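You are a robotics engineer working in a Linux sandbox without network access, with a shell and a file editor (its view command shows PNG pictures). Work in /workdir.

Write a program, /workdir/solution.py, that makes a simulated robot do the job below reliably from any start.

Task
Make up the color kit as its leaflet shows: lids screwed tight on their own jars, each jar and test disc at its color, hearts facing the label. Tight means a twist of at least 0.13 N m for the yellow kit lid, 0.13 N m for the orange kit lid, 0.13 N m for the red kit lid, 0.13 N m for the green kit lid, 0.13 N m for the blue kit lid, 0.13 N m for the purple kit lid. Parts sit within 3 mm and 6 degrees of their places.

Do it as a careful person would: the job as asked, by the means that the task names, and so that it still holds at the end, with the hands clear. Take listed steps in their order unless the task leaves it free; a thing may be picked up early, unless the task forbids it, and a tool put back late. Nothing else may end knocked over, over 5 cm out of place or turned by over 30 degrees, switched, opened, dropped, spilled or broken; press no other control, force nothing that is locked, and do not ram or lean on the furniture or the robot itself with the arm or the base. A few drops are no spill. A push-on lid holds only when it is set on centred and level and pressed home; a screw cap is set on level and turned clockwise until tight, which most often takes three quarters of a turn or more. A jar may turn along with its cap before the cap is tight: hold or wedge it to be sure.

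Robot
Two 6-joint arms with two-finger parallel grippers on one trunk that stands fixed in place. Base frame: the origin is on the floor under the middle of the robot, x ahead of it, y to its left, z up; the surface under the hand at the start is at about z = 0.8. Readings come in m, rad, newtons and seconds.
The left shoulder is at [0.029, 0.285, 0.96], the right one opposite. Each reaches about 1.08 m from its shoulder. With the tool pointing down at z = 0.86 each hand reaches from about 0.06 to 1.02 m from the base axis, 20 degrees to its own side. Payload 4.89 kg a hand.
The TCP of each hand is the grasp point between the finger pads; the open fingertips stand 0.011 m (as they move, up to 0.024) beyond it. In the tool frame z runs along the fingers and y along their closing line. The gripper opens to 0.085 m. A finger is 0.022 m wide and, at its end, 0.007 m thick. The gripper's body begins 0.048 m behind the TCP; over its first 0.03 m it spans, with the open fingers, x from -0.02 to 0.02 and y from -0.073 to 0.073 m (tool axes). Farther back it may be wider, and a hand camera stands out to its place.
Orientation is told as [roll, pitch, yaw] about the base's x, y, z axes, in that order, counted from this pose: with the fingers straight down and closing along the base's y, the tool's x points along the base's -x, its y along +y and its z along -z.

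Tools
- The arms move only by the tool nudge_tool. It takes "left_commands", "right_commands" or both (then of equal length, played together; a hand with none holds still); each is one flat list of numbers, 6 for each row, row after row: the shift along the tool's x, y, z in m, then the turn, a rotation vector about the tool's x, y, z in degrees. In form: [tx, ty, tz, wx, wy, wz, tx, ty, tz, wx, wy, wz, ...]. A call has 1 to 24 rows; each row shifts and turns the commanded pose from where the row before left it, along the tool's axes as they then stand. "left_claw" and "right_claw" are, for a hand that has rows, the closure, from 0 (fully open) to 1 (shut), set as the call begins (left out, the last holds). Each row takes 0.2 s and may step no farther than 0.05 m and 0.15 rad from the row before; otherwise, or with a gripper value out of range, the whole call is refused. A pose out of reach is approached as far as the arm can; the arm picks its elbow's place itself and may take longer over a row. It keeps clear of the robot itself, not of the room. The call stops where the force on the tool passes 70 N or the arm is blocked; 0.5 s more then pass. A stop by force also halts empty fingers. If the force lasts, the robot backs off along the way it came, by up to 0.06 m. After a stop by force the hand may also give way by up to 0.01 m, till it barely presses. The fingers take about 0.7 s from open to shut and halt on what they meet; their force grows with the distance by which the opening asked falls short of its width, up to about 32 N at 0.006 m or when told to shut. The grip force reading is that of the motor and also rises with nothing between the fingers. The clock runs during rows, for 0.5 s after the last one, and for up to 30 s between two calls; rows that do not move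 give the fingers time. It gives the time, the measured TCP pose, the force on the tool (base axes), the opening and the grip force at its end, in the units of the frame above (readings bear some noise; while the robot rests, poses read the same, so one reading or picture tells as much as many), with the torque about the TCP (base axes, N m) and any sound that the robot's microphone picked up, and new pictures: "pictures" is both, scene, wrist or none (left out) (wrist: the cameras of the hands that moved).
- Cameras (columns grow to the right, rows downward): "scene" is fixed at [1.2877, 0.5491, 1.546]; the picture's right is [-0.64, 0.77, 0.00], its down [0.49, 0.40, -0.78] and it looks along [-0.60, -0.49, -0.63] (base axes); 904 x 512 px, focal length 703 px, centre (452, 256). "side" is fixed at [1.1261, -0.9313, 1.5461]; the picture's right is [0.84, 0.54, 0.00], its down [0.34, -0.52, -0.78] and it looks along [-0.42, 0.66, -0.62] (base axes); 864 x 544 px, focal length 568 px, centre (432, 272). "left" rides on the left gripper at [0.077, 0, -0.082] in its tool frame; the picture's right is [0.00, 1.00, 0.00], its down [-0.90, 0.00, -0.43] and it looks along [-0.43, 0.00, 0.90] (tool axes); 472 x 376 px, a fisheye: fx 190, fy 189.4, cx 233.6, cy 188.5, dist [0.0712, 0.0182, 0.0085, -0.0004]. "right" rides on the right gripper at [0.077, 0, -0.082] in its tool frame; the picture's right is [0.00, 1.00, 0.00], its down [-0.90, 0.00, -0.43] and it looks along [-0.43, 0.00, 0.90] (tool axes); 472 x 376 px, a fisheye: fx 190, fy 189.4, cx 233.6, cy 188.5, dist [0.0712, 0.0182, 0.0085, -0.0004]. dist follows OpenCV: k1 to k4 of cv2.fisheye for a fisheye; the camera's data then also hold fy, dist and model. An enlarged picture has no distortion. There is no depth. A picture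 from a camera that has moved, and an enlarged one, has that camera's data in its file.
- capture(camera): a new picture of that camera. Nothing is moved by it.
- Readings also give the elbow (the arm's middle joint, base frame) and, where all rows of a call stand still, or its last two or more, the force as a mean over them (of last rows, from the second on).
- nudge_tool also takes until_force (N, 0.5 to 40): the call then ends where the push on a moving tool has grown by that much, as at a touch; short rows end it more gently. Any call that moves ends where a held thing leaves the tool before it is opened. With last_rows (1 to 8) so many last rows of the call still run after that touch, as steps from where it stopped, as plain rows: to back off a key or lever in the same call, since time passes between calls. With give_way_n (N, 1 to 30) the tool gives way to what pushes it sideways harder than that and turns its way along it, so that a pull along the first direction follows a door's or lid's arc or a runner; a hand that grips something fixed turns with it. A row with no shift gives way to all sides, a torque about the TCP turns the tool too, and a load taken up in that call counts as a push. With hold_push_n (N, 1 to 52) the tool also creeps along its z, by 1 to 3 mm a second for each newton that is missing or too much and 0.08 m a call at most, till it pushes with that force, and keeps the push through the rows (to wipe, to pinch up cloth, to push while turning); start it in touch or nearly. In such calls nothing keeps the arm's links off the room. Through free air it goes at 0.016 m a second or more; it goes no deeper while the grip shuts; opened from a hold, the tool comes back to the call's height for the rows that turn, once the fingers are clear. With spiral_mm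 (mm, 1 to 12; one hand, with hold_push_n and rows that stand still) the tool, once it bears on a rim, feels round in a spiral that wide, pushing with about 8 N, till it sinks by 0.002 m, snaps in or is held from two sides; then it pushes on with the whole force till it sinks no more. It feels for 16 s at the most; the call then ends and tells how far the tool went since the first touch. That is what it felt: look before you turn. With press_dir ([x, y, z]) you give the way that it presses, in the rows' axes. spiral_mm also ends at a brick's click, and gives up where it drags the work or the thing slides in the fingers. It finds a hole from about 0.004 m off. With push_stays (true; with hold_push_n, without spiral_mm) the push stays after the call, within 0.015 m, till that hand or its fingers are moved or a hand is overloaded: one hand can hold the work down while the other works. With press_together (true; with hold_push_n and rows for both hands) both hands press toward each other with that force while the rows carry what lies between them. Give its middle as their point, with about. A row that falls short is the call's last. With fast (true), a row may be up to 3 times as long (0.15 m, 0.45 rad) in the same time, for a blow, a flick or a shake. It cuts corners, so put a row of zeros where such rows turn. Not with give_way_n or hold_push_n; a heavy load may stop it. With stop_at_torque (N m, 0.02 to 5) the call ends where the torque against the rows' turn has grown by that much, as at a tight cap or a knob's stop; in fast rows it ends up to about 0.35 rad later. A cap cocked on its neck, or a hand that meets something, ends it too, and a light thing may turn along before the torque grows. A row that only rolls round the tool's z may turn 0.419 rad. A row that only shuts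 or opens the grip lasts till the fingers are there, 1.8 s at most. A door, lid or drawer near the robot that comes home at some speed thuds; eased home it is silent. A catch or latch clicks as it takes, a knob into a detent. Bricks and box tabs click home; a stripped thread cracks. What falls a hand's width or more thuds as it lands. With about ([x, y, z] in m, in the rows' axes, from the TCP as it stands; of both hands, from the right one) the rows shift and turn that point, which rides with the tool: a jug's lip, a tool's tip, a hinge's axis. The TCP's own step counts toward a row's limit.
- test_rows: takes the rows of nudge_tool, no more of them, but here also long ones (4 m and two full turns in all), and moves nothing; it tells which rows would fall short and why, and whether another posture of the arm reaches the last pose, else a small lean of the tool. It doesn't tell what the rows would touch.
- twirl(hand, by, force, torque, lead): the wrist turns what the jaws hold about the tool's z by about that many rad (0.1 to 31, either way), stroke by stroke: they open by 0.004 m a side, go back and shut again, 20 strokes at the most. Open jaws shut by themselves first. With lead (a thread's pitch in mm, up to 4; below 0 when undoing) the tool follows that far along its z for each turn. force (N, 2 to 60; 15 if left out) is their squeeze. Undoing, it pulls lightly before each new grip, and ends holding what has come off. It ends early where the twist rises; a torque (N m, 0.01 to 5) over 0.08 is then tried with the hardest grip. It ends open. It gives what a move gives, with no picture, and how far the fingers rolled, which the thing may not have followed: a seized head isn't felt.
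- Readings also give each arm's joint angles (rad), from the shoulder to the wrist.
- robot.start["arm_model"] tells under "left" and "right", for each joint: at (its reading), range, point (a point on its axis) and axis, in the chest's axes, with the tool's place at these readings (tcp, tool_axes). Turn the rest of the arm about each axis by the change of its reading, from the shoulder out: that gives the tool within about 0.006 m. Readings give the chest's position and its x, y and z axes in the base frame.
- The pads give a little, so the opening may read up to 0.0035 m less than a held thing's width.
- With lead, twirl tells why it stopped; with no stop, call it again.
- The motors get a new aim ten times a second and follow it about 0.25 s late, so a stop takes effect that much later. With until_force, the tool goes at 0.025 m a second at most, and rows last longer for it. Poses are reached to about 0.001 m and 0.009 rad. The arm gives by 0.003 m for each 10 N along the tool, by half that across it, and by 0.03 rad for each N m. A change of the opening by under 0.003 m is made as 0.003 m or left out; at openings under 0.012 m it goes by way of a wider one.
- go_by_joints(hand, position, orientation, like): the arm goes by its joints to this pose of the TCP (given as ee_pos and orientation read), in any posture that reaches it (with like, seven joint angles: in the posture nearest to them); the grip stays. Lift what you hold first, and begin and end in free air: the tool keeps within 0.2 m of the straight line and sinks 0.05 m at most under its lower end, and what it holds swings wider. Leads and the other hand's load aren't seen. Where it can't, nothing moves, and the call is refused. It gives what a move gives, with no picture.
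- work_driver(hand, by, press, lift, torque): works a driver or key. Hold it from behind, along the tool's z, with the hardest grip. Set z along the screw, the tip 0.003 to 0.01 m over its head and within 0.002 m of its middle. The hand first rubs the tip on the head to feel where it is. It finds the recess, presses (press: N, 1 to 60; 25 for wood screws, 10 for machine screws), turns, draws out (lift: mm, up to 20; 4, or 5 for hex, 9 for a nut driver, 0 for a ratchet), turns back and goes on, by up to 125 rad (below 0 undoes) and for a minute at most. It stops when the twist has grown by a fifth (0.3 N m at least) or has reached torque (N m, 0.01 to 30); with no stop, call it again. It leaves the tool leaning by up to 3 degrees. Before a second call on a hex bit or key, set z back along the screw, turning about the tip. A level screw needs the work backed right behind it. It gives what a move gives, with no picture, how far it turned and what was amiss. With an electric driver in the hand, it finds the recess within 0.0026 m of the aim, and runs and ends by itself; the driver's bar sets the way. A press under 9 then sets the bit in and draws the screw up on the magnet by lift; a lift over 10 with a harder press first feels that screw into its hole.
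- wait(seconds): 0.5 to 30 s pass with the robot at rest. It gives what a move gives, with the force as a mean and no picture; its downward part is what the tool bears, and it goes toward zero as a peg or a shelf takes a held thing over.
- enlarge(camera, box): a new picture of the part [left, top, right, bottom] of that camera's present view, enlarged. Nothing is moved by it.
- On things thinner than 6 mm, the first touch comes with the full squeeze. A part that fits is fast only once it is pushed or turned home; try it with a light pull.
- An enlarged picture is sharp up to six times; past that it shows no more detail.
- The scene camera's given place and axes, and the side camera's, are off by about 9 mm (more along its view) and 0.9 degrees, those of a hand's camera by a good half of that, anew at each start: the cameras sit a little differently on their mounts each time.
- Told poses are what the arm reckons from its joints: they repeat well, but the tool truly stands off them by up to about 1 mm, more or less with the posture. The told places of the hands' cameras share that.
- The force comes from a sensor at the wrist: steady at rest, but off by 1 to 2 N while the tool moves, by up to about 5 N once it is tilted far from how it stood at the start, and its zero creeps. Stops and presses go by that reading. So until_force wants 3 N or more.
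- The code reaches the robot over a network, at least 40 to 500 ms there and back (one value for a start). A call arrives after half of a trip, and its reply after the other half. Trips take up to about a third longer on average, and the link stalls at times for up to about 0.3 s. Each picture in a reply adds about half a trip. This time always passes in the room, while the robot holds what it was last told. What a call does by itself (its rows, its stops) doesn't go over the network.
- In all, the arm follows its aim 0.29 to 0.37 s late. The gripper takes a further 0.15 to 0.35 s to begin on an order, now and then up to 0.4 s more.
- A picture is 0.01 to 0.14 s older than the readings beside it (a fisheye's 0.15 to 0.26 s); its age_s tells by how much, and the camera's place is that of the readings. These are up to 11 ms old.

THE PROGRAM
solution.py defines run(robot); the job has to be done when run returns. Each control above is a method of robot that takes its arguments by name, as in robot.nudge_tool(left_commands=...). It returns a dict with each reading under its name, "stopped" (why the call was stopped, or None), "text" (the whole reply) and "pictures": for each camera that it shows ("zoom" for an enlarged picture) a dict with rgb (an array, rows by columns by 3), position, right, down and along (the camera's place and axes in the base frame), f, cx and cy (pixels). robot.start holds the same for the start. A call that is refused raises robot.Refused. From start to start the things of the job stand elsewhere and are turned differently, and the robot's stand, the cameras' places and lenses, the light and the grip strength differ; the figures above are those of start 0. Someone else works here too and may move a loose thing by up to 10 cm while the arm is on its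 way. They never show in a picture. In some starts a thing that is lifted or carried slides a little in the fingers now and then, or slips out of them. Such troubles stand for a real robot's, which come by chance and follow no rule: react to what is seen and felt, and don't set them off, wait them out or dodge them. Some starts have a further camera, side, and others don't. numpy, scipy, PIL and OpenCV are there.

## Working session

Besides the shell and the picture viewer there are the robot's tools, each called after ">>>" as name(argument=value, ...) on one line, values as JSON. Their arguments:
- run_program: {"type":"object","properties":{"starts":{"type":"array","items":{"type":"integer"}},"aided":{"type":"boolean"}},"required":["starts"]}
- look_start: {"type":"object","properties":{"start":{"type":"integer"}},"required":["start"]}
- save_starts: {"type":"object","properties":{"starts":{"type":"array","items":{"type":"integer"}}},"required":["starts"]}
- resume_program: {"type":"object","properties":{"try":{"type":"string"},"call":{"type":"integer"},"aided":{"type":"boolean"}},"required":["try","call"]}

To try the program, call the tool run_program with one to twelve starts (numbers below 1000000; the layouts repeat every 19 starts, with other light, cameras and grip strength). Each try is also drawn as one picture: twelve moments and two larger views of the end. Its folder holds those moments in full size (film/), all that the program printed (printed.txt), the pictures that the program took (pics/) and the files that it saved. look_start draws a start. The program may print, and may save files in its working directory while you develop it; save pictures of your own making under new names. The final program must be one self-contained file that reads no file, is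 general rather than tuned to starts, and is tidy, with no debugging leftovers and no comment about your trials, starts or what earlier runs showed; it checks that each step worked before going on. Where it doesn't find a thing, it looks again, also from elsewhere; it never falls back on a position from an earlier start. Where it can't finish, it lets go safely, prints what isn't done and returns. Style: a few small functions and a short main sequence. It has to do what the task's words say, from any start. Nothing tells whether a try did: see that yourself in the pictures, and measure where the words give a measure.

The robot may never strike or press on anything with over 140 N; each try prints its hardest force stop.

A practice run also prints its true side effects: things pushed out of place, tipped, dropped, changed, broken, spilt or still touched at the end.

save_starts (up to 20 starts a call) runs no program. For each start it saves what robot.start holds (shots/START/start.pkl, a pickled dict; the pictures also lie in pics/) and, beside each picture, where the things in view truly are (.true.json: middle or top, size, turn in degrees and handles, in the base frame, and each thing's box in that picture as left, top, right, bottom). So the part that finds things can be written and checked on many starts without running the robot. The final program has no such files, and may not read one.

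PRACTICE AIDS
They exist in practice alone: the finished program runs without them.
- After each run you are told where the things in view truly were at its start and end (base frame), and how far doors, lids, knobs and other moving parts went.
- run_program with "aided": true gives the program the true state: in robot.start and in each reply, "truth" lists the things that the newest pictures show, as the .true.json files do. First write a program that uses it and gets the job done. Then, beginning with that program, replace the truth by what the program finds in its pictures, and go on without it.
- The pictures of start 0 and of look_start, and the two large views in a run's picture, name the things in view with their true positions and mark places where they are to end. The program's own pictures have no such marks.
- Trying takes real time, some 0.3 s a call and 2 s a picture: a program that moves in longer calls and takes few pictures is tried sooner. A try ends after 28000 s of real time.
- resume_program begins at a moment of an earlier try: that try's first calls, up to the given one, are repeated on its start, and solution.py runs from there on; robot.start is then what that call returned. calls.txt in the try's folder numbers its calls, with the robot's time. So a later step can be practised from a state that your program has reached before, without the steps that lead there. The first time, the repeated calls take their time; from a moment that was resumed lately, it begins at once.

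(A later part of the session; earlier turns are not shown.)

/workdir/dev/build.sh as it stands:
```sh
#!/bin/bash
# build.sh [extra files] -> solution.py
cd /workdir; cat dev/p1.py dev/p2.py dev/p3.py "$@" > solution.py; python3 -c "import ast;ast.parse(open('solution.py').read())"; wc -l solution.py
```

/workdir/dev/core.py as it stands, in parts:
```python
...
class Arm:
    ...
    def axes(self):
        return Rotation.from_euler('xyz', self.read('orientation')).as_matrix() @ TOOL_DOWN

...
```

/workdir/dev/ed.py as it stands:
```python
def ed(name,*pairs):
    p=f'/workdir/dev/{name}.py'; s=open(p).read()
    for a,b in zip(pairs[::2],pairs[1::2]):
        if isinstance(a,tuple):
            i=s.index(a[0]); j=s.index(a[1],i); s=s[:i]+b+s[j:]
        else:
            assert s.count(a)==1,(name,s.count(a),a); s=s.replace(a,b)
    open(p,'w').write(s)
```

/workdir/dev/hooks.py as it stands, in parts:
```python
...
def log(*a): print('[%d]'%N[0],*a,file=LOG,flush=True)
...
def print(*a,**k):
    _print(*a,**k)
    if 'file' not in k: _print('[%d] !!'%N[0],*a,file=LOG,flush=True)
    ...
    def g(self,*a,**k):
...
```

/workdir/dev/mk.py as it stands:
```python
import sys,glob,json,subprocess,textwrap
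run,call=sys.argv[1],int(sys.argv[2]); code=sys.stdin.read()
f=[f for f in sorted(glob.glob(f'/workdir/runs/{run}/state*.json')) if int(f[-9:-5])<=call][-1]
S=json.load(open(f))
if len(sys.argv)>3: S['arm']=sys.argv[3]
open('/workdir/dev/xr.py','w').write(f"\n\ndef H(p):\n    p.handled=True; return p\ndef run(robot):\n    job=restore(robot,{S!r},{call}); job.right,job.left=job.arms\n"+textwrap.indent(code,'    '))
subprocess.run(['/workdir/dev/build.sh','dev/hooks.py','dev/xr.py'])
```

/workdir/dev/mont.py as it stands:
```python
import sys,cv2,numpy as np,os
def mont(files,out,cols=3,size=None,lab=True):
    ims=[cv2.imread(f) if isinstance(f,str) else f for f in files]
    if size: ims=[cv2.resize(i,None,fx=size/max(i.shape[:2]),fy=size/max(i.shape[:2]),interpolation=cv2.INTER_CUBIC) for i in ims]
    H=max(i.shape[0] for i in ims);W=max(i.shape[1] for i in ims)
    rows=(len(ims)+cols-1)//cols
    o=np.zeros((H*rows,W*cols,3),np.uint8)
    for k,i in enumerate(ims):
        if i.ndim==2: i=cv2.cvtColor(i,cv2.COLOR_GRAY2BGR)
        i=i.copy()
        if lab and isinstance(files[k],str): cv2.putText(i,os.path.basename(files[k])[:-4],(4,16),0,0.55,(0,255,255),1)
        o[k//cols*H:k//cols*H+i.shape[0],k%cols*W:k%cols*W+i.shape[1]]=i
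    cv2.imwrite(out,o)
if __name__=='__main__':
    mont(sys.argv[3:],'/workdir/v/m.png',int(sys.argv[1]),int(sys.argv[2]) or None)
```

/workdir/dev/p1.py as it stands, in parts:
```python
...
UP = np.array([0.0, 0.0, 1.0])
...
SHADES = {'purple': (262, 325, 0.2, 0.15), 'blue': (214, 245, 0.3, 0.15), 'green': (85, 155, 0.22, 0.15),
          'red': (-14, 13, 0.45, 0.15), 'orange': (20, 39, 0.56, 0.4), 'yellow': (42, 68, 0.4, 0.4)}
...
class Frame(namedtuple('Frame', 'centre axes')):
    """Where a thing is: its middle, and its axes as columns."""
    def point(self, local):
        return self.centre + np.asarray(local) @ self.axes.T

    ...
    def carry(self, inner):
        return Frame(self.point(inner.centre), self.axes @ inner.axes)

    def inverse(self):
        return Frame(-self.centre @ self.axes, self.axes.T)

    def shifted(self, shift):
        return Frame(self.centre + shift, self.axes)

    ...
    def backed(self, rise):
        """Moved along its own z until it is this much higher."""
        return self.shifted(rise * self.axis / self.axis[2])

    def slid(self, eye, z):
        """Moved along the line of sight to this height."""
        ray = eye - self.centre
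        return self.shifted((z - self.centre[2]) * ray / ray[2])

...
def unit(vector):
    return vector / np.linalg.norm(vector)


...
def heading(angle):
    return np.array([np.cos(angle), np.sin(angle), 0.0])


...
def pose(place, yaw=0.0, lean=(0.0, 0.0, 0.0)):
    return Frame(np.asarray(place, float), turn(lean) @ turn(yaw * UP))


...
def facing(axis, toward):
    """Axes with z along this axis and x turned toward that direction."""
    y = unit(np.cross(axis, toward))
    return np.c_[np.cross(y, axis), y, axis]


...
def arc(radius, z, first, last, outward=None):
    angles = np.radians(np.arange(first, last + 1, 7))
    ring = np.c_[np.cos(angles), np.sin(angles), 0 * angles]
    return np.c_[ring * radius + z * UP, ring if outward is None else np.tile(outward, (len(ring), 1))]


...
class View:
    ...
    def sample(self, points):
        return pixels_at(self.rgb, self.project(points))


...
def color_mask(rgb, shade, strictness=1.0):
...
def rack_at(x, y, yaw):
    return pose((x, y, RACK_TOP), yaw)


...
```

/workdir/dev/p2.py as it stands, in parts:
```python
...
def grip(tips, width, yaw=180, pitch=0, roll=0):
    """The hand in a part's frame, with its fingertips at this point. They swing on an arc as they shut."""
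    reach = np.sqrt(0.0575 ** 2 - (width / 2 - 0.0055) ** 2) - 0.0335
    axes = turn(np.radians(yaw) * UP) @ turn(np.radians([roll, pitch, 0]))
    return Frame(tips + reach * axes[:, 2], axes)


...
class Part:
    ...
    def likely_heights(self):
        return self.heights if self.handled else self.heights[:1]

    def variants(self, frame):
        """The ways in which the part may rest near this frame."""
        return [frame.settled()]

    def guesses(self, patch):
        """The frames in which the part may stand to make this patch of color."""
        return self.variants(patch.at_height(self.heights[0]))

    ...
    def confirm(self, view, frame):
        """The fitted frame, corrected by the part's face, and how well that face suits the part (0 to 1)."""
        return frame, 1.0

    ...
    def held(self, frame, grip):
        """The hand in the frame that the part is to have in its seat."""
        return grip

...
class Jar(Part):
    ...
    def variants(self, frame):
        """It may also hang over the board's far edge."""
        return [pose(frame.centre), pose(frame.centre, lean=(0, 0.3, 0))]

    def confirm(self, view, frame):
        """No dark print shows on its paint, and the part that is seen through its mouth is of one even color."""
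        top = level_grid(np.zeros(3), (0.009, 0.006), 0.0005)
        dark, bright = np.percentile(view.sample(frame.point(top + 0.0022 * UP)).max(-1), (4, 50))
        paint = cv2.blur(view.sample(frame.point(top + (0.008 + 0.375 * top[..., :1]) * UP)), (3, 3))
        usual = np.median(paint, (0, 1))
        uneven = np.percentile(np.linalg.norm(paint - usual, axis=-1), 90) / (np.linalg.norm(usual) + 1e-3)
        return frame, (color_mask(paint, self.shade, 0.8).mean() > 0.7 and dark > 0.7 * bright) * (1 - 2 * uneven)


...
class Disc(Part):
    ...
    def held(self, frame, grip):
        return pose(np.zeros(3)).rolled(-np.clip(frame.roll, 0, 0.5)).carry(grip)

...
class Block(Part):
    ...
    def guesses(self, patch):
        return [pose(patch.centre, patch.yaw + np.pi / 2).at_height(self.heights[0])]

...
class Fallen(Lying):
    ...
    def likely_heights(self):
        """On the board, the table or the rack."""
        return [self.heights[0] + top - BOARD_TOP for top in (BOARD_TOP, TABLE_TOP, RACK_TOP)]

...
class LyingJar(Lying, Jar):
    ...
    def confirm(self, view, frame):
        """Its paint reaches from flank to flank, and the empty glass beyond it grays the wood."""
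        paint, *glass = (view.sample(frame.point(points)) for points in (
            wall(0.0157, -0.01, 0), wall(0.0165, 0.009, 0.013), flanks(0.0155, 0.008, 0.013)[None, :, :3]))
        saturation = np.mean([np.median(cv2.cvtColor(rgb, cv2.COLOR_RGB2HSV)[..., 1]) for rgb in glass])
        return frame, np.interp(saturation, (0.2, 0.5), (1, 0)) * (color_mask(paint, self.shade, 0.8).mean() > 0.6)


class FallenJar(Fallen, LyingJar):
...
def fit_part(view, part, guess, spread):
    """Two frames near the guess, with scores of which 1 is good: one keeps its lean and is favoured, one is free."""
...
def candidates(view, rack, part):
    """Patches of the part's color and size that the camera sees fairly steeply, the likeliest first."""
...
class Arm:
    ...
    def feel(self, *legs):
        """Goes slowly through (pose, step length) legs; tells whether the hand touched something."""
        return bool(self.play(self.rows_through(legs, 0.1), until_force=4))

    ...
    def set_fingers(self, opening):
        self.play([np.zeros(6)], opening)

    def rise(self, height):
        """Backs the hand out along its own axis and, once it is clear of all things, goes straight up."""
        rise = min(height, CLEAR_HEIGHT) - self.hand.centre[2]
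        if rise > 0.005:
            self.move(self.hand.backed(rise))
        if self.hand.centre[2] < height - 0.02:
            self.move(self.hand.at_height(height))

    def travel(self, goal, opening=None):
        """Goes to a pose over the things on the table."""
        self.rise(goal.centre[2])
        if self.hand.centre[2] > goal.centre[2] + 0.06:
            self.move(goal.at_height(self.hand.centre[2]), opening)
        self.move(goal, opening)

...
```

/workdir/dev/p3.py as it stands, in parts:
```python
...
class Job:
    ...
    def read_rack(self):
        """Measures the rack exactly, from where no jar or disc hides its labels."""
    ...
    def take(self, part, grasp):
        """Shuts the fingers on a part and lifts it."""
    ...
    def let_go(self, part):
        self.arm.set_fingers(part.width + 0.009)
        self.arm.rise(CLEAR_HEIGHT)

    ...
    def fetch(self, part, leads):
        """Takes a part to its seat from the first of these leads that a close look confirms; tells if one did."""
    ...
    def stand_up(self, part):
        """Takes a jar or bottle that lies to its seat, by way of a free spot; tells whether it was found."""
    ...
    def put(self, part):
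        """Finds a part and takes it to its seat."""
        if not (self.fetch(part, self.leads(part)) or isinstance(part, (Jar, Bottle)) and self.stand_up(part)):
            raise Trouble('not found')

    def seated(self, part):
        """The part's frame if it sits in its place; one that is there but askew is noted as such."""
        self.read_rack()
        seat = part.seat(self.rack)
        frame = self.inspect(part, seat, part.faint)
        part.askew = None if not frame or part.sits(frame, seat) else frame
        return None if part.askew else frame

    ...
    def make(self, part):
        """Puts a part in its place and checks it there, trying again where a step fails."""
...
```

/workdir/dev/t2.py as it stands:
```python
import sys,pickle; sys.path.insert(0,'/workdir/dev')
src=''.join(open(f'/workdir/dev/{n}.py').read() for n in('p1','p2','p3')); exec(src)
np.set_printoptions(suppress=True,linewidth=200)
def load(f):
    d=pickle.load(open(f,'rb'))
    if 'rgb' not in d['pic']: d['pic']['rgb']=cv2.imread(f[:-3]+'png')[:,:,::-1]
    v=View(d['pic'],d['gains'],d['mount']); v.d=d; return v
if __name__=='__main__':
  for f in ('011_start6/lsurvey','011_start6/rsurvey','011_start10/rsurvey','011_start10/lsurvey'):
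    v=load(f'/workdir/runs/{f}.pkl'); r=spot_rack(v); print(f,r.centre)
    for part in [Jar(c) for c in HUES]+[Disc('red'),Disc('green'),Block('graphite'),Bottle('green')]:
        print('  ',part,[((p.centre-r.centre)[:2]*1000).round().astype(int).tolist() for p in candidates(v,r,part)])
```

```bash
cd /workdir; cat runs/031_start63/log.txt | cut -c1-190 | sed -n 1,150p
```

```text
[62]   rack [527.1, -50.2, 821.0] y0.1 t0.0 ([0.527, -0.05, 0.813], -90.0)
[62] == purple jar clock 103.6 real 9
[64]   rack [527.2, -50.0, 821.0] y0.0 t0.0 ([0.527, -0.05, 0.813], -90.0)
[66]   sight 0.0 [501.7, -78.3, 827.9] y179.8 t0.0  ('true', [570.0, 126.0, 824.0], -148.0, 88)
[66]   seated purple jar False None
[77]   sight 0.0 [436.6, -280.7, 821.7] y151.6 t2.3  ('true', [570.0, 126.0, 824.0], -148.0, 88)
[82]   sight 0.0 [439.9, -282.2, 821.7] y10.1 t2.7  ('true', [570.0, 126.0, 824.0], -148.0, 88)
[90]   sight 0.0 [447.1, -97.7, 824.3] y42.2 t89.6  ('true', [570.0, 126.0, 824.0], -148.0, 88)
[91]   sight 0.8 [570.9, 124.3, 825.3] y-44.6 t92.5  ('true', [570.0, 126.0, 824.0], -148.0, 88)
[95]   sight 2.2 [572.6, 125.4, 820.9] y-75.1 t89.8  ('true', [570.0, 126.0, 824.0], -148.0, 88)
[96]   sight 0.0 [448.3, -94.8, 824.9] y29.0 t90.3  ('true', [570.0, 126.0, 824.0], -148.0, 88)
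[99]   sight 1.5 [574.4, 125.2, 820.9] y-87.4 t90.2  ('true', [570.0, 126.0, 824.0], -148.0, 88)
[101]   sight 1.4 [569.6, 123.7, 826.9] y-92.1 t89.3  ('true', [570.0, 126.0, 824.0], -148.0, 88)
[101]   measure [571.1, 125.2, 825.1] y-87.4 t90.2
[103]     l [4] [565.5, 135.7, 845.8] y125.7 t35.2 F [-0.8, -0.6, 0.8] Tz 0.09 w 0.0519 row 19 (): F by as much as was asked; th 
[103] !! purple jar: the fingers did not get it
[104]     l [] [565.3, 136.1, 845.9] y125.6 t35.2 F [-1.0, -0.5, 0.1] Tz 0.09 w 0.0519  
[107]   rack [527.3, -49.9, 821.0] y0.1 t0.0 ([0.527, -0.05, 0.813], -90.0)
[109]   sight -0.0 [502.5, -78.4, 828.0] y178.9 t0.0  ('true', [571.0, 126.0, 824.0], -149.0, 88)
[109]   seated purple jar False None
[118]   sight 0.0 [436.6, -280.5, 821.7] y151.0 t2.2  ('true', [571.0, 126.0, 824.0], -149.0, 88)
[123]   sight 0.0 [439.9, -282.2, 821.6] y10.3 t3.0  ('true', [571.0, 126.0, 824.0], -149.0, 88)
[132]   sight 2.2 [573.1, 125.3, 820.9] y-76.4 t89.6  ('true', [571.0, 126.0, 824.0], -149.0, 88)
[133]   sight 0.0 [447.8, -95.0, 824.7] y29.3 t90.4  ('true', [571.0, 126.0, 824.0], -149.0, 88)
[136]   sight 1.6 [575.2, 125.0, 820.9] y-88.5 t90.3  ('true', [571.0, 126.0, 824.0], -149.0, 88)
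[138]   sight 1.7 [570.7, 123.6, 826.9] y-93.5 t89.2  ('true', [571.0, 126.0, 824.0], -149.0, 88)
[138]   measure [572.1, 125.1, 825.0] y-88.5 t90.3
[140]     l [4] [567.0, 135.6, 844.9] y124.8 t35.1 F [-1.3, 0.5, -1.1] Tz 0.07 w 0.0519 row 19 (): F by as much as was asked; th 
[140] !! purple jar: the fingers did not get it
[141]     l [] [567.0, 135.6, 845.1] y124.8 t35.1 F [-1.1, 0.5, -1.5] Tz 0.06 w 0.0519  
[144]   rack [527.2, -50.1, 821.0] y0.1 t0.0 ([0.527, -0.05, 0.813], -90.0)
[146]   sight -0.0 [503.7, -78.1, 828.1] y178.9 t0.0  ('true', [573.0, 126.0, 824.0], -146.0, 88)
[146]   seated purple jar False None
[155]   sight 0.0 [436.5, -280.5, 821.7] y150.7 t2.5  ('true', [573.0, 126.0, 824.0], -146.0, 88)
[160]   sight 0.0 [439.9, -282.3, 821.7] y11.3 t3.0  ('true', [573.0, 126.0, 824.0], -146.0, 88)
[169]   sight 2.3 [575.8, 124.7, 820.3] y-73.2 t90.0  ('true', [573.0, 126.0, 824.0], -146.0, 88)
[170]   sight 0.0 [448.3, -94.9, 824.7] y29.2 t90.5  ('true', [573.0, 126.0, 824.0], -146.0, 88)
[173]   sight 1.3 [572.2, 124.7, 826.6] y-85.3 t89.6  ('true', [573.0, 126.0, 824.0], -146.0, 88)
[176]   sight 1.4 [572.3, 123.2, 826.9] y-89.7 t89.2  ('true', [573.0, 126.0, 824.0], -146.0, 88)
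[176]   measure [573.6, 124.6, 824.7] y-85.3 t89.6
[178]     l [4] [568.4, 135.7, 844.3] y126.5 t35.4 F [-1.4, -0.5, -0.5] Tz 0.11 w 0.0519 row 19 (): F by as much as was asked; th 
[178] !! purple jar: the fingers did not get it
[179]     l [] [568.3, 135.8, 844.5] y126.6 t35.3 F [-1.2, -0.8, -1.1] Tz 0.14 w 0.0519  
[180] !! purple jar False
[184]   sight 2.8 [535.2, 229.8, 820.0] y-124.3 t0.5  ('true', [535.0, 230.0, 820.0], 127.0, 0)
[185]   sight 0.0 [411.3, -216.5, 818.1] y82.6 t1.7  ('true', [535.0, 230.0, 820.0], 127.0, 0)
[188]   sight 2.3 [534.8, 229.5, 821.5] y178.4 t0.6  ('true', [535.0, 230.0, 820.0], 127.0, 0)
[188]   measure [534.8, 229.5, 821.5] y178.4 t0.6
[191]     l [4] [535.1, 241.0, 837.6] y90.2 t51.8 F [-0.6, -0.4, -1.6] Tz 0.06 w 0.0519  
[192]     l [4] [535.2, 241.2, 837.6] y90.2 t51.8 F [-0.6, -0.5, -1.5] Tz 0.06 w 0.0519  
[193]     l [] [535.2, 241.2, 837.7] y90.2 t51.8 F [-0.6, -0.3, -1.4] Tz 0.05 w 0.0363  
[194]   grasp left [534.8, 241.2, 838.3] y90.0 t52.0 reach 0.48
[198]     l [4] [575.8, 280.2, 852.1] y-145.7 t37.8 F [0.8, 0.4, -0.9] Tz -0.02 w 0.0363  
[199]     l [4] [575.8, 279.9, 836.3] y-145.7 t37.8 F [-0.2, -0.3, -0.5] Tz -0.03 w 0.0363  
[200]     l [] [575.8, 279.9, 836.3] y-145.7 t37.8 F [-0.1, -0.3, -0.1] Tz -0.03 w 0.0468  
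[201] == yellow jar clock 381.1 real 499
[203]   rack [527.4, -50.1, 821.0] y0.1 t0.0 ([0.527, -0.05, 0.813], -90.0)
[205]   sight -0.0 [581.1, 33.1, 827.9] y179.3 t0.0  ('true', [560.0, 272.0, 824.0], -56.0, 90)
[205]   seated yellow jar False None
[210]   sight 0.0 [411.3, -216.2, 818.5] y82.7 t1.0  ('true', [560.0, 272.0, 824.0], -56.0, 90)
[215]   sight 0.0 [407.4, -221.8, 821.7] y-139.3 t2.2  ('true', [560.0, 272.0, 824.0], -56.0, 90)
[220]   sight 0.0 [412.6, -223.5, 821.7] y-21.3 t2.5  ('true', [560.0, 272.0, 824.0], -56.0, 90)
[221]   sight 0.0 [580.8, -386.3, 818.6] y116.0 t1.0  ('true', [560.0, 272.0, 824.0], -56.0, 90)
[230]   sight 0.0 [526.0, 28.0, 823.2] y12.8 t89.6  ('true', [560.0, 272.0, 824.0], -56.0, 90)
[231]   sight 1.8 [562.2, 274.0, 819.6] y-128.6 t86.3  ('true', [560.0, 272.0, 824.0], -56.0, 90)
[232]   sight 0.0 [403.0, -216.8, 824.2] y71.1 t89.2  ('true', [560.0, 272.0, 824.0], -56.0, 90)
[235]   sight 1.7 [558.8, 271.1, 826.7] y-170.0 t89.8  ('true', [560.0, 272.0, 824.0], -56.0, 90)
[238]   sight 2.8 [562.2, 273.6, 820.9] y-134.5 t89.4  ('true', [560.0, 272.0, 824.0], -56.0, 90)
[238]   measure [560.0, 271.0, 825.1] y-170.0 t89.8
[240]     l [4] [552.0, 269.2, 843.1] y-147.2 t10.2 F [-0.8, -0.1, -0.5] Tz 0.05 w 0.0525  
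[241]     l [] [552.0, 269.2, 843.2] y-147.2 t10.2 F [-0.9, 0.1, -0.5] Tz 0.05 w 0.0369  
[242]   grasp left [552.8, 269.0, 843.3] y-147.2 t10.4 reach 0.49
[246]   rack_stands False
[248]   rack [527.4, -49.8, 821.0] y0.1 t0.0 ([0.527, -0.05, 0.813], -90.0)
[251]     l [4] [552.4, 190.8, 853.5] y-30.8 t10.5 F [-0.5, 0.0, -0.2] Tz -0.01 w 0.0369  
[252]     l [4] [552.1, 191.6, 843.3] y-30.8 t10.6 F [0.5, 0.2, 0.7] Tz 0.04 w 0.0369 row 8 (): F by as much as was asked; the 
[252]   insert True
[253]     l [] [552.1, 191.6, 843.4] y-30.8 t10.4 F [0.2, 0.3, 0.0] Tz 0.04 w 0.0456  
[256]   sight 1.3 [546.8, 200.3, 824.7] y-50.6 t90.5  ('true', [547.0, 200.0, 824.0], 60.0, 90)
[256]   measure [546.8, 200.3, 824.7] y-50.6 t90.5
[258]     l [4] [531.9, 208.3, 835.9] y-30.1 t38.2 F [-1.5, -0.3, 0.0] Tz 0.13 w 0.0528  
[259]     l [] [531.9, 208.3, 836.2] y-30.2 t37.9 F [-1.5, -0.2, -0.8] Tz 0.12 w 0.0363  
[260]   grasp left [532.1, 208.8, 836.5] y-29.9 t38.0 reach 0.37
[264]   rack_stands True
[265]     l [4] [581.5, 45.8, 855.2] y90.1 t52.4 F [-1.1, -0.5, -0.9] Tz 0.13 w 0.0363  
[266]     l [4] [581.2, 46.7, 850.1] y90.0 t52.3 F [0.1, 0.3, -1.8] Tz 0.07 w 0.0363 row 5 (): F by as much as was asked; the 
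[267]     l [8] [581.2, 46.6, 845.3] y89.9 t52.9 F [-2.3, -0.6, 8.8] Tz 0.05 w 0.0363  
[267]   insert True
[268]     l [] [581.3, 46.6, 845.3] y89.9 t52.9 F [-0.5, -0.7, -1.4] Tz 0.04 w 0.0456  
[271]   rack [526.7, -50.8, 821.0] y0.2 t0.0 ([0.527, -0.05, 0.813], -90.0)
[273]   sight 2.7 [579.3, 32.2, 829.6] y178.5 t0.4  ('true', [580.0, 33.0, 828.0], 127.0, 0)
[273]   seated yellow jar True [1.2 1.1 1.6]
[273] !! yellow jar True
[278]   sight 2.6 [547.4, 326.5, 819.9] y-113.6 t0.7  ('true', [547.0, 327.0, 820.0], 155.0, 0)
[281]   sight 2.3 [548.3, 326.0, 820.7] y179.2 t0.8  ('true', [547.0, 327.0, 820.0], 155.0, 0)
[281]   measure [548.3, 326.0, 820.7] y179.2 t0.8
[284]     l [4] [548.2, 337.6, 837.6] y89.8 t51.6 F [-0.9, -0.2, -0.8] Tz 0.09 w 0.0525  
[285]     l [4] [548.1, 337.6, 837.6] y89.8 t51.6 F [-0.7, -0.4, -1.0] Tz 0.07 w 0.0525  
[286]     l [] [548.1, 337.6, 837.6] y89.8 t51.6 F [-1.0, -0.1, -1.0] Tz 0.1 w 0.0363  
[287]   grasp left [548.3, 337.8, 837.6] y90.0 t52.0 reach 0.50
[291]     l [4] [565.1, 252.8, 851.8] y111.1 t37.9 F [0.4, 0.7, 0.4] Tz 0.05 w 0.0  
[292]     l [4] [564.6, 253.6, 835.1] y111.1 t38.0 F [0.7, -0.1, 0.7] Tz 0.05 w 0.0  
[293]     l [] [564.7, 253.5, 835.2] y111.4 t37.9 F [1.0, 0.5, 0.9] Tz 0.11 w 0.0465  
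[294] == red jar clock 575.4 real 870
[296]   rack [526.8, -50.6, 821.0] y0.1 t0.0 ([0.527, -0.05, 0.813], -90.0)
[298]   sight -0.0 [580.9, -78.5, 828.0] y178.9 t0.0  ('true', [549.0, 400.0, 818.0], -167.0, 90)
[298]   seated red jar False None
[303]   sight 0.2 [544.6, 380.7, 834.1] y-109.1 t22.7  ('true', [549.0, 400.0, 818.0], -167.0, 90)
[308]   sight 0.0 [459.6, -353.0, 820.5] y128.4 t2.3  ('true', [549.0, 400.0, 818.0], -167.0, 90)
[313]   sight -0.0 [462.5, -354.8, 821.7] y54.7 t3.0  ('true', [549.0, 400.0, 818.0], -167.0, 90)
[314]   sight 1.3 [704.3, -341.1, 837.1] y164.9 t28.7  ('true', [549.0, 400.0, 818.0], -167.0, 90)
[317]   sight 1.4 [700.8, -342.3, 835.2] y-177.9 t18.8  ('true', [549.0, 400.0, 818.0], -167.0, 90)
[319]   sight 1.2 [702.9, -338.9, 835.8] y145.7 t20.3  ('true', [549.0, 400.0, 818.0], -167.0, 90)
[319]   measure [705.4, -342.1, 828.6] y-177.9 t18.8
[321]     r [4] [711.8, -340.9, 848.9] y-0.1 t18.8 F [1.6, 0.7, 0.2] Tz 0.04 w 0.0519  
[322]     r [] [711.9, -341.2, 849.3] y-0.1 t18.8 F [0.9, 0.4, 2.2] Tz 0.02 w 0.0  
[322] !! red jar: the fingers did not get it
[323]     r [] [711.9, -341.0, 848.3] y-0.1 t18.8 F [1.7, 0.8, -0.1] Tz 0.04 w 0.0519  
[326]   rack [526.7, -51.6, 821.0] y0.1 t0.0 ([0.527, -0.05, 0.813], -90.0)
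[328]   sight 0.0 [580.8, -79.5, 828.0] y-177.4 t0.0  ('true', [549.0, 400.0, 818.0], -167.0, 90)
[328]   seated red jar False None
[333]   sight -0.0 [462.7, -355.0, 821.7] y54.5 t1.8  ('true', [549.0, 400.0, 818.0], -167.0, 90)
[334]   sight 0.8 [666.0, -367.7, 834.4] y160.1 t32.9  ('true', [549.0, 400.0, 818.0], -167.0, 90)
[340]   sight -0.0 [458.5, -352.3, 821.6] y128.4 t1.2  ('true', [549.0, 400.0, 818.0], -167.0, 90)
[344]   sight 0.2 [544.9, 381.1, 834.3] y-110.3 t2.5  ('true', [549.0, 400.0, 818.0], -167.0, 90)
[351]   rack [526.8, -51.5, 821.0] y0.1 t0.0 ([0.527, -0.05, 0.813], -90.0)
[353]   sight 1.0 [666.6, -382.1, 827.6] y-175.4 t24.0  ('true', [549.0, 400.0, 818.0], -167.0, 90)
[355]   sight 0.0 [676.7, -374.5, 817.1] y160.1 t23.7  ('true', [549.0, 400.0, 818.0], -167.0, 90)
[355]   measure [666.6, -382.1, 827.6] y-175.4 t24.0
[357]     r [4] [674.6, -376.7, 849.8] y44.7 t24.0 F [0.7, 0.2, 1.3] Tz 0.0 w 0.0459 row 18 (): F by as much as was asked; th 
[357] !! red jar: the fingers did not get it
[358]     r [] [674.6, -376.5, 849.8] y44.7 t24.0 F [0.7, 0.7, 0.1] Tz 0.01 w 0.0519  
[361]   rack [526.7, -51.6, 821.0] y0.2 t0.0 ([0.527, -0.05, 0.813], -90.0)
[363]   sight 0.0 [580.4, -79.5, 828.0] y-176.9 t0.0  ('true', [549.0, 400.0, 818.0], -167.0, 90)
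[363]   seated red jar False None
[368]   sight -0.0 [462.6, -355.0, 821.7] y54.3 t2.6  ('true', [549.0, 400.0, 818.0], -167.0, 90)
[369]   sight 1.2 [702.7, -372.2, 837.0] y159.3 t18.2  ('true', [549.0, 400.0, 818.0], -167.0, 90)
[372]   sight 1.5 [700.8, -375.0, 835.7] y-177.8 t18.5  ('true', [549.0, 400.0, 818.0], -167.0, 90)
[374]   sight 1.1 [703.0, -371.6, 836.0] y145.4 t20.0  ('true', [549.0, 400.0, 818.0], -167.0, 90)
[374]   measure [705.7, -374.8, 828.8] y-177.8 t18.5
[376]     r [4] [712.1, -374.3, 847.5] y-44.8 t18.3 F [1.8, 0.3, 0.4] Tz 0.02 w 0.0459  
[377]     r [] [712.2, -374.3, 847.9] y-44.8 t18.3 F [1.2, 0.1, 1.3] Tz 0.02 w 0.0  
[377] !! red jar: the fingers did not get it
[378]     r [] [712.2, -374.2, 848.0] y-44.8 t18.3 F [1.0, 0.2, 0.3] Tz 0.03 w 0.0525  
[379] !! red jar False
```

```bash
cd /workdir/dev; cat > t63.py <<'E'
from t2 import *
V=lambda n:load(f'/workdir/runs/031_start63/p{n:04d}.pkl')
rack=rack_at(0.527,-0.051,0)
def sight(view,part,guesses,heights=None):
    if heights: guesses=[g.slid(view.eye.centre,z) for g in guesses for z in heights]
    F=[(f,s,part.confirm(view,f)[1]) for g in guesses for f,s in fit_part(view,part,g,part.spread)]
    F.sort(key=lambda x:-x[1]*x[2]); return F
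fmt=lambda F:[((f.centre*1000).round().astype(int).tolist(),round(np.degrees(f.tilt)),round(float(s),2),round(float(k),2)) for f,s,k in F]
for n,c in ((314,(704,-341,837)),(317,(701,-342,835)),(334,(666,-368,834)),(353,(667,-382,828)),(369,(703,-372,837)),(372,(701,-375,836)),(303,(549,400,818))):
    v=V(n); g=pose(np.array(c)/1000); p=Jar('red')
    print(n,'jar',fmt(sight(v,p,p.variants(g),[0.818])[:2]))
    p=FallenJar('red',np.zeros(3)); print('   fallen',fmt(sight(v,p,p.guesses(g.slid(v.eye.centre,0.828)),p.likely_heights()[:2])[:2]))
for n in (302,343,312):
    try: print(n,[c.centre.round(3) for c in candidates(V(n),rack,p)])
    except Exception as e: print(n,e)
E
python3 t63.py; cd ..; python3 dev/mont.py 5 300 runs/031_start63/p0{099,303,314,317,353}.png
```

```text
314 jar [([714, -345, 819], 27, 1.19, 0.97), ([713, -346, 818], 23, 1.06, 0.98)]
   fallen [([711, -340, 825], 90, 1.55, 1.0), ([715, -340, 818], 90, 1.53, 1.0)]
317 jar [([712, -342, 820], 19, 1.42, 0.94), ([714, -344, 819], 21, 1.24, 0.95)]
   fallen [([707, -343, 825], 90, 1.42, 1.0), ([712, -347, 818], 87, 1.41, 1.0)]
334 jar [([687, -366, 820], 1, 0.8, 0.97), ([679, -365, 819], 19, 0.73, 0.0)]
   fallen [([697, -392, 819], 91, 0.58, 1.0), ([696, -392, 819], 90, 0.44, 1.0)]
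353 jar [([674, -383, 817], 24, 0.91, 0.96), ([680, -373, 819], 2, 0.98, 0.0)]
   fallen [([697, -369, 827], 90, 0.93, 0.19), ([698, -368, 826], 93, 0.78, 0.2)]
369 jar [([714, -379, 819], 27, 1.09, 0.97), ([713, -378, 819], 18, 1.05, 0.98)]
   fallen [([715, -373, 818], 90, 1.55, 1.0), ([712, -372, 824], 90, 1.5, 1.0)]
372 jar [([713, -375, 820], 19, 1.38, 0.96), ([714, -373, 819], 21, 1.2, 0.97)]
   fallen [([708, -376, 824], 90, 1.42, 1.0), ([709, -376, 824], 87, 1.38, 1.0)]
303 jar [([550, 397, 818], 2, 0.68, 0.0), ([549, 399, 818], 22, 0.86, 0.0)]
   fallen [([548, 397, 821], 91, 1.89, 1.0), ([550, 388, 821], 89, 1.85, 1.0)]
302 [array([ 0.532, -0.088,  0.828]), array([0.546, 0.387, 0.828])]
343 [array([ 0.532, -0.087,  0.828]), array([0.546, 0.388, 0.828])]
312 [array([ 0.464, -0.353,  0.828]), array([ 0.533, -0.095,  0.828])]
```

View /workdir/v/m.png

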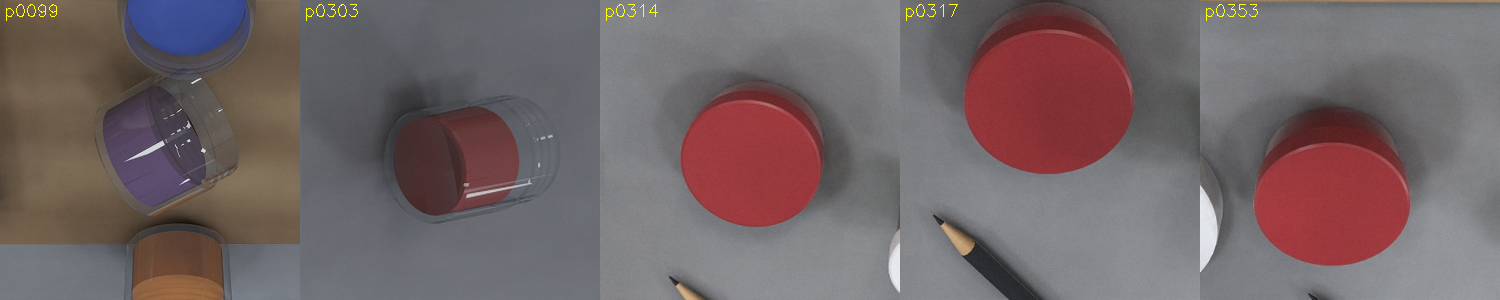

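```bash
cd /workdir/dev; python3 - <<'E'
from ed import ed
ed('p2','''        return frame, (color_mask(paint, self.shade, 0.8).mean() > 0.7 and dark > 0.7 * bright) * (1 - 2 * uneven)
''','''        painted = color_mask(paint, self.shade, 0.8).mean() > 0.7 and dark > 0.7 * bright
        return frame, (painted and self.ends_at_glass(view, frame)) * (1 - 2 * uneven)

    def ends_at_glass(self, view, frame):
        """Tells it from a larger thing of its color."""
        paint = frame.point(-0.0045 * UP)
        halo = Frame(paint, facing(unit(view.eye.centre - paint), frame.axes[:, 0])).point(arc(0.02, 0, 0, 359)[:, :3])
        return color_mask(view.sample(halo[None]), self.shade, 1.2).mean() < 0.3
''',
'''        return frame, np.interp(saturation, (0.2, 0.5), (1, 0)) * (color_mask(paint, self.shade, 0.8).mean() > 0.6)
''','''        painted = color_mask(paint, self.shade, 0.8).mean() > 0.6
        return frame, (painted and self.ends_at_glass(view, frame)) * np.interp(saturation, (0.2, 0.5), (1, 0))
''')
E
python3 t63.py | cut -c1-150; cat > t64.py <<'E'
from t2 import *
import glob,re,os
out=[]
for lg in sorted(glob.glob('/workdir/runs/0[12]*/log.txt')):
    d=os.path.dirname(lg); col=None
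    if int(d.split('/')[-1][:3])<17: continue
    for l in open(lg):
        m=re.match(r'\[\d+\] == (\w+) (\w+)',l)
        if m: col=m[1] if m[2]=='jar' else None
        m=re.match(r'\[(\d+)\]   sight ([\d.]+) \[([-\d., ]+)\]',l)
        if m and col and float(m[2])>1.2 and os.path.exists(f'{d}/p{int(m[1]):04d}.pkl'):
            try: v=load(f'{d}/p{int(m[1]):04d}.pkl')
            except Exception: continue
            f=pose(np.array(eval(m[3]))/1000); paint=f.point(-0.0045*UP)
            halo=Frame(paint,facing(unit(v.eye.centre-paint),f.axes[:,0])).point(arc(0.02,0,0,359)[:,:3])
            out.append((round(float(color_mask(v.sample(halo[None]),SHADES[col],1.2).mean()),2),col,d[-12:],m[1],m[3]))
out.sort(reverse=True); print(len(out)); [print(o) for o in out[:12]]
E
python3 t64.py
```

```text
314 jar [([709, -347, 818], 2, 0.81, 0.0), ([713, -346, 818], 23, 1.06, 0.0)]
   fallen [([711, -340, 825], 90, 1.55, 0.0), ([711, -345, 825], 87, 1.53, 0.0)]
317 jar [([711, -343, 817], 2, 0.83, 0.0), ([714, -344, 819], 22, 1.22, 0.0)]
   fallen [([707, -343, 825], 90, 1.42, 0.0), ([707, -347, 825], 88, 1.38, 0.0)]
334 jar [([687, -366, 820], 1, 0.8, 0.0), ([679, -365, 819], 19, 0.73, 0.0)]
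   fallen [([684, -375, 825], 90, 0.19, 0.0), ([684, -375, 824], 88, 0.28, 0.0)]
353 jar [([680, -373, 819], 2, 0.98, 0.0), ([674, -374, 818], 16, 0.92, 0.0)]
   fallen [([674, -379, 824], 90, 0.06, 0.0), ([675, -382, 824], 90, 0.06, 0.0)]
369 jar [([709, -381, 818], 1, 0.79, 0.0), ([714, -380, 818], 23, 0.96, 0.0)]
   fallen [([712, -372, 824], 90, 1.5, 0.0), ([711, -371, 825], 92, 1.42, 0.0)]
372 jar [([712, -372, 816], 1, 1.0, 0.0), ([714, -373, 819], 21, 1.2, 0.0)]
   fallen [([708, -376, 824], 90, 1.42, 0.0), ([709, -376, 824], 87, 1.38, 0.0)]
303 jar [([550, 397, 818], 2, 0.68, 0.0), ([549, 399, 818], 22, 0.86, 0.0)]
   fallen [([548, 397, 821], 91, 1.89, 1.0), ([550, 388, 821], 89, 1.85, 1.0)]
302 [array([ 0.532, -0.088,  0.828]), array([0.546, 0.387, 0.828])]
343 [array([ 0.532, -0.087,  0.828]), array([0.546, 0.388, 0.828])]
312 [array([ 0.464, -0.353,  0.828]), array([ 0.533, -0.095,  0.828])]
908
(0.15, 'yellow', 's/017_start5', '181', '605.7, 87.6, 865.0')
(0.1, 'yellow', 's/017_start7', '171', '697.0, -121.0, 863.5')
(0.1, 'yellow', 's/017_start5', '173', '611.0, 89.2, 861.5')
(0.1, 'yellow', 's/017_start1', '223', '688.9, 61.1, 866.6')
(0.1, 'yellow', 's/017_start1', '215', '694.3, 59.7, 862.7')
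(0.1, 'red', '/022_start39', '215', '686.2, -54.1, 829.2')
(0.1, 'purple', 's/017_start1', '48', '615.6, -50.7, 860.9')
(0.1, 'blue', '/019_start35', '107', '563.5, 26.3, 871.7')
(0.08, 'yellow', '/022_start44', '161', '534.9, 229.9, 821.7')
(0.08, 'yellow', '/019_start22', '165', '591.9, 244.1, 821.3')
(0.06, 'yellow', 's/017_start4', '189', '549.3, 139.5, 861.9')
(0.06, 'yellow', 's/017_start4', '172', '477.7, 301.9, 822.1')
```

```bash
cd /workdir; python3 dev/mk.py 029_start63 57 left <<'E'
job.read_rack(); arm=job.arm
job.make(Jar('blue'))
def safely(f,part):
    try: print(f(), bool(job.seated(part)))
    except Trouble as e: print(e); arm.set_fingers(0.055); arm.rise(0.92)
part=Jar('purple'); safely(lambda:job.stand_up(part),part)
def lay(color,yaw,at):
    part=Jar(color); normal=job.transfer
    def transfer(part,grasp,held):
        c=grasp.carry(held.inverse()).centre; g=grip((0.006,0,0.003),0.037,pitch=52); G=pose(c,-np.pi/2).carry(g)
        arm.travel(G.backed(0.07),opening=0.052); job.take(part,G)
        goal=Frame(np.array(at),facing(heading(yaw),-UP)).carry(g)
        arm.travel(goal.shifted(0.1*UP)); arm.feel((goal.shifted(0.02*UP),0.004),(goal.shifted(-0.004*UP),0.002)); job.let_go(part)
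    job.transfer=transfer; job.put(part); job.transfer=normal
    return part
part=lay('orange',2.6-np.pi,(0.56,0.15,0.828))
safely(lambda:job.fetch(LyingJar('orange'),[(Frame(np.array([0.5565,0.152,0.8244]),facing(heading(2.6),-UP)),[])]),part)
part=lay('green',-1.4,(0.55,0.43,0.822)); safely(lambda:job.stand_up(part),part)
E
```

```text
1298 solution.py
```

>>> resume_program(try="029_start63", call=57, aided=true)

```text
start 63: the program ran to its end; ended at 473 s after 168 calls; force stops 0; side effects: none; picture: runs/032_start63/film.png
truly, at the start (base frame, m): color kit rack middle [0.527, -0.05, 0.813], turned -90.0 degrees; yellow kit jar middle [0.535, 0.23, 0.82], turned 127.0 degrees; yellow test disc middle [0.538, -0.333, 0.826], turned -90.0 degrees; orange kit jar middle [0.637, 0.13, 0.819], turned -96.0 degrees; orange test disc middle [0.598, -0.333, 0.826], turned -90.0 degrees; red kit jar middle [0.548, 0.325, 0.82], turned 156.0 degrees; red test disc middle [0.538, -0.223, 0.826], turned -90.0 degrees; green kit jar middle [0.613, 0.312, 0.82], turned 93.0 degrees; green test disc middle [0.598, -0.278, 0.826], turned -90.0 degrees; blue kit jar middle [0.527, 0.131, 0.82], turned -90.0 degrees; blue test disc middle [0.598, -0.223, 0.826], turned -90.0 degrees; purple kit jar middle [0.625, 0.222, 0.82], turned -163.0 degrees; purple test disc middle [0.538, -0.278, 0.826], turned -90.0 degrees; green kit bottle middle [0.587, -0.398, 0.834], turned -90.0 degrees; graphite block middle [0.487, -0.402, 0.812], turned -87.0 degrees; yellow kit lid middle [0.409, -0.221, 0.808], turned 80.0 degrees
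truly, at the end (base frame, m): color kit rack middle [0.525, -0.051, 0.813], turned -90.0 degrees; yellow kit jar middle [0.535, 0.23, 0.82], turned 127.0 degrees; yellow test disc middle [0.538, -0.333, 0.826], turned -90.0 degrees; orange kit jar middle [0.579, -0.024, 0.828], turned -101.0 degrees; orange test disc middle [0.598, -0.333, 0.826], turned -90.0 degrees; red kit jar middle [0.548, 0.325, 0.82], turned 156.0 degrees; red test disc middle [0.538, -0.223, 0.826], turned -90.0 degrees; green kit jar middle [0.555, 0.518, 0.818], turned -64.0 degrees; green test disc middle [0.598, -0.278, 0.826], turned -90.0 degrees; blue kit jar middle [0.501, -0.023, 0.828], turned -105.0 degrees; blue test disc middle [0.598, -0.223, 0.826], turned -90.0 degrees; purple kit jar middle [0.499, -0.08, 0.828], turned -50.0 degrees; purple test disc middle [0.538, -0.278, 0.826], turned -90.0 degrees; green kit bottle middle [0.587, -0.398, 0.834], turned -90.0 degrees; graphite block middle [0.487, -0.402, 0.812], turned -87.0 degrees; yellow kit lid middle [0.409, -0.221, 0.808], turned 80.0 degrees
True True
True True
the fingers did not get it
```

```bash
cd /workdir; cat runs/032_start63/log.txt | grep -v 'sight -\?0.0' | cut -c1-170 | sed -n 14,130p; dev/build.sh; awk 'length>120' solution.py | wc -l
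```

```text
[83]   rack [527.2, -50.2, 821.0] y0.1 t0.0 ([0.527, -0.05, 0.813], -90.0)
[85]   sight 2.4 [502.6, -22.1, 829.4] y179.4 t0.6  ('true', [503.0, -22.0, 828.0], -105.0, 0)
[85]   seated blue jar True [-0.4 -0.1  1.4]
[93]   sight 0.2 [571.9, 121.8, 818.6] y-36.0 t92.5  ('true', [570.0, 126.0, 824.0], -148.0, 88)
[97]   sight 2.2 [572.4, 125.1, 820.9] y-76.1 t90.5  ('true', [570.0, 126.0, 824.0], -148.0, 88)
[101]   sight 1.6 [574.3, 125.1, 820.9] y-86.6 t90.5  ('true', [570.0, 126.0, 824.0], -148.0, 88)
[103]   sight 1.4 [569.5, 123.5, 826.9] y-92.3 t89.5  ('true', [570.0, 126.0, 824.0], -148.0, 88)
[103]   measure [571.2, 125.2, 824.9] y-86.6 t90.5
[105]     l [4] [567.1, 132.5, 838.4] y125.6 t35.1 F [-1.2, -0.3, -0.5] Tz 0.12 w 0.0525  
[106]     l [] [567.1, 132.6, 838.3] y125.4 t35.1 F [-1.1, -0.2, -0.3] Tz 0.1 w 0.0363  
[107]   grasp left [567.1, 133.2, 839.3] y125.6 t35.2 reach 0.47
[110]   rack_stands True
[111]     l [4] [498.1, 147.4, 849.0] y150.6 t35.3 F [-1.0, 0.1, -0.2] Tz 0.06 w 0.0363  
[112]     l [4] [498.8, 147.2, 837.7] y150.4 t35.3 F [-1.2, -0.8, 0.6] Tz 0.14 w 0.0363 row 8 (): F by as much as was asked; the 
[112]   insert True
[113]     l [] [498.7, 147.2, 837.7] y150.4 t35.3 F [-1.5, -0.7, 0.0] Tz 0.15 w 0.0465  
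[116]   sight 2.2 [501.9, 140.3, 824.7] y-51.0 t90.5  ('true', [501.0, 141.0, 824.0], -121.0, 90)
[116]   measure [501.9, 140.3, 824.7] y-51.0 t90.5
[118]     l [4] [487.3, 148.5, 836.1] y-30.4 t38.1 F [-1.6, -0.5, -0.5] Tz 0.12 w 0.0525  
[119]     l [] [487.3, 148.5, 836.1] y-30.4 t38.1 F [-1.5, -0.4, -0.6] Tz 0.11 w 0.0363  
[120]   grasp left [487.3, 148.8, 836.5] y-30.2 t38.0 reach 0.36
[124]   rack_stands True
[125]     l [4] [502.1, -67.7, 855.5] y90.5 t52.0 F [-1.1, -0.8, -0.6] Tz 0.11 w 0.0363  
[126]     l [4] [502.1, -67.5, 851.7] y90.4 t52.1 F [-0.8, -0.5, 0.4] Tz 0.1 w 0.0363 row 5 (): F by as much as was asked; the 
[127]     l [8] [502.2, -67.2, 851.5] y90.3 t52.6 F [-1.8, -0.4, 9.2] Tz 0.16 w 0.0363  
[128]     l [8, 3] [499.8, -67.2, 845.3] y90.8 t50.2 F [-0.5, -0.1, -0.2] Tz 0.06 w 0.0363 row 2 (): it sank and bears again, or is ['the left tool went since the first t
[128]   insert True
[129]     l [] [499.8, -67.2, 845.3] y90.8 t50.2 F [-0.7, -0.3, -1.0] Tz 0.07 w 0.0456  
[132]   rack [525.4, -51.8, 821.0] y-0.0 t0.0 ([0.525, -0.051, 0.813], -90.0)
[134]   sight 2.2 [499.6, -80.2, 828.7] y179.5 t0.7  ('true', [499.0, -80.0, 828.0], -50.0, 0)
[134]   seated purple jar True [0.8 0.4 0.7]
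[134] !! True True
[139]   sight 2.3 [638.5, 128.7, 819.1] y-174.5 t17.3  ('true', [638.0, 129.0, 819.0], -95.0, 18)
[143]   sight 1.8 [637.8, 129.0, 819.7] y179.2 t17.4  ('true', [638.0, 129.0, 819.0], -95.0, 18)
[143]   measure [637.8, 129.0, 819.7] y179.2 t17.4
[146]     l [4] [638.2, 140.1, 836.3] y90.1 t51.9 F [-0.8, 0.2, -0.6] Tz 0.09 w 0.0525  
[147]     l [4] [638.2, 140.1, 836.4] y90.1 t51.9 F [-0.6, 0.1, -0.3] Tz 0.07 w 0.0525  
[148]     l [] [638.3, 140.2, 836.5] y90.1 t52.0 F [-0.8, 0.3, 2.5] Tz 0.05 w 0.0384  
[149]   grasp left [637.8, 140.7, 836.6] y90.0 t52.0 reach 0.58
[153]     l [4] [574.8, 141.6, 853.5] y149.1 t38.1 F [0.9, 0.6, 0.6] Tz 0.05 w 0.0384  
[154]     l [4] [574.6, 141.1, 835.4] y149.1 t38.1 F [1.5, 1.2, 1.5] Tz 0.13 w 0.0384  
[155]     l [] [574.6, 141.1, 835.3] y149.1 t38.1 F [1.5, 1.1, 1.7] Tz 0.12 w 0.0465  
[158]   sight 1.9 [561.1, 150.7, 824.4] y179.0 t87.5  ('true', [560.0, 151.0, 824.0], -111.0, 90)
[158]   measure [561.1, 150.7, 824.4] y179.0 t87.5
[160]     l [4] [576.8, 145.9, 835.4] y157.6 t37.7 F [1.0, -0.3, 1.0] Tz -0.03 w 0.0525  
[161]     l [] [576.7, 145.5, 835.7] y157.6 t37.7 F [1.3, -0.1, 0.7] Tz -0.01 w 0.0369  
[162]   grasp left [576.8, 144.6, 836.1] y158.7 t38.0 reach 0.75
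[166]   rack_stands True
[167]     l [4] [580.2, -12.2, 854.4] y90.1 t51.7 F [-0.2, -0.7, -1.3] Tz 0.03 w 0.0363  
[168]     l [4] [580.3, -12.3, 846.5] y90.1 t51.7 F [0.1, -0.7, -0.3] Tz 0.0 w 0.0363 row 6 (): F by as much as was asked; the 
[169]     l [8] [580.0, -12.6, 845.7] y89.9 t52.1 F [-0.2, -2.6, 8.0] Tz 0.1 w 0.0363  
[169]   insert True
[170]     l [] [580.0, -12.5, 845.7] y89.9 t52.1 F [-0.5, -0.5, -1.1] Tz 0.06 w 0.0465  
[173]   rack [525.4, -51.6, 821.0] y0.0 t0.0 ([0.525, -0.051, 0.813], -90.0)
[175]   sight 2.8 [577.9, -24.3, 829.7] y179.4 t0.3  ('true', [579.0, -24.0, 828.0], -101.0, 0)
[175]   seated orange jar True [1.5 0.7 1.7]
[175] !! True True
[181]   sight 2.1 [613.4, 312.2, 819.6] y-128.7 t0.7  ('true', [613.0, 312.0, 820.0], 93.0, 0)
[184]   sight 2.0 [613.4, 311.7, 820.8] y179.4 t0.8  ('true', [613.0, 312.0, 820.0], 93.0, 0)
[184]   measure [613.4, 311.7, 820.8] y179.4 t0.8
[187]     l [4] [613.8, 323.8, 837.1] y90.1 t51.6 F [-1.0, 0.2, -0.6] Tz 0.1 w 0.0525  
[188]     l [4] [613.8, 323.9, 837.2] y90.1 t51.6 F [-0.8, 0.1, -0.6] Tz 0.09 w 0.0525  
[189]     l [] [613.8, 323.9, 837.2] y90.2 t51.6 F [-0.8, 0.1, -0.5] Tz 0.08 w 0.0369  
[190]   grasp left [613.4, 323.5, 837.7] y90.0 t52.0 reach 0.57
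[193]     l [4] [553.3, 412.7, 846.0] y100.2 t37.8 F [1.1, 0.3, 1.0] Tz 0.09 w 0.0363  
[194]     l [4] [553.4, 412.8, 829.1] y100.2 t37.8 F [0.4, 0.6, 0.8] Tz 0.04 w 0.0363  
[195]     l [] [553.4, 412.8, 829.0] y100.2 t37.8 F [0.3, 0.6, 1.1] Tz 0.04 w 0.0456  
[203]   sight 1.0 [429.9, 121.1, 820.2] y3.6 t90.0  ('true', [551.0, 428.0, 818.0], -170.0, 90)
[204]   sight 0.3 [458.1, 14.8, 816.9] y166.8 t90.3  ('true', [551.0, 428.0, 818.0], -170.0, 90)
[207]   sight 0.5 [434.3, 121.6, 816.3] y170.5 t91.4  ('true', [551.0, 428.0, 818.0], -170.0, 90)
[207]   measure None
[212]   sight 0.8 [433.4, 118.2, 817.8] y58.5 t90.0  ('true', [551.0, 428.0, 818.0], -170.0, 90)
[214]   sight 1.4 [549.8, 438.5, 817.2] y-101.7 t83.4  ('true', [551.0, 428.0, 818.0], -170.0, 90)
[215]   sight 1.5 [550.8, 425.3, 820.8] y117.6 t91.2  ('true', [551.0, 428.0, 818.0], -170.0, 90)
[218]   sight 1.6 [550.2, 427.6, 820.9] y137.6 t90.0  ('true', [551.0, 428.0, 818.0], -170.0, 90)
[220]   sight 1.4 [549.4, 425.2, 822.6] y130.4 t90.1  ('true', [551.0, 428.0, 818.0], -170.0, 90)
[220]   measure [551.6, 427.6, 818.9] y137.6 t90.0
[222]     l [4] [549.0, 444.2, 832.8] y101.1 t34.9 F [-0.5, -0.1, -0.6] Tz 0.06 w 0.0525  
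[223]     l [] [549.0, 444.2, 832.9] y101.1 t34.9 F [-0.7, -0.1, -0.7] Tz 0.08 w 0.0  
[223] !! the fingers did not get it
[224]     l [] [549.0, 444.2, 832.9] y101.1 t34.9 F [-0.5, -0.1, -0.6] Tz 0.07 w 0.0549  
1197 solution.py
0
```

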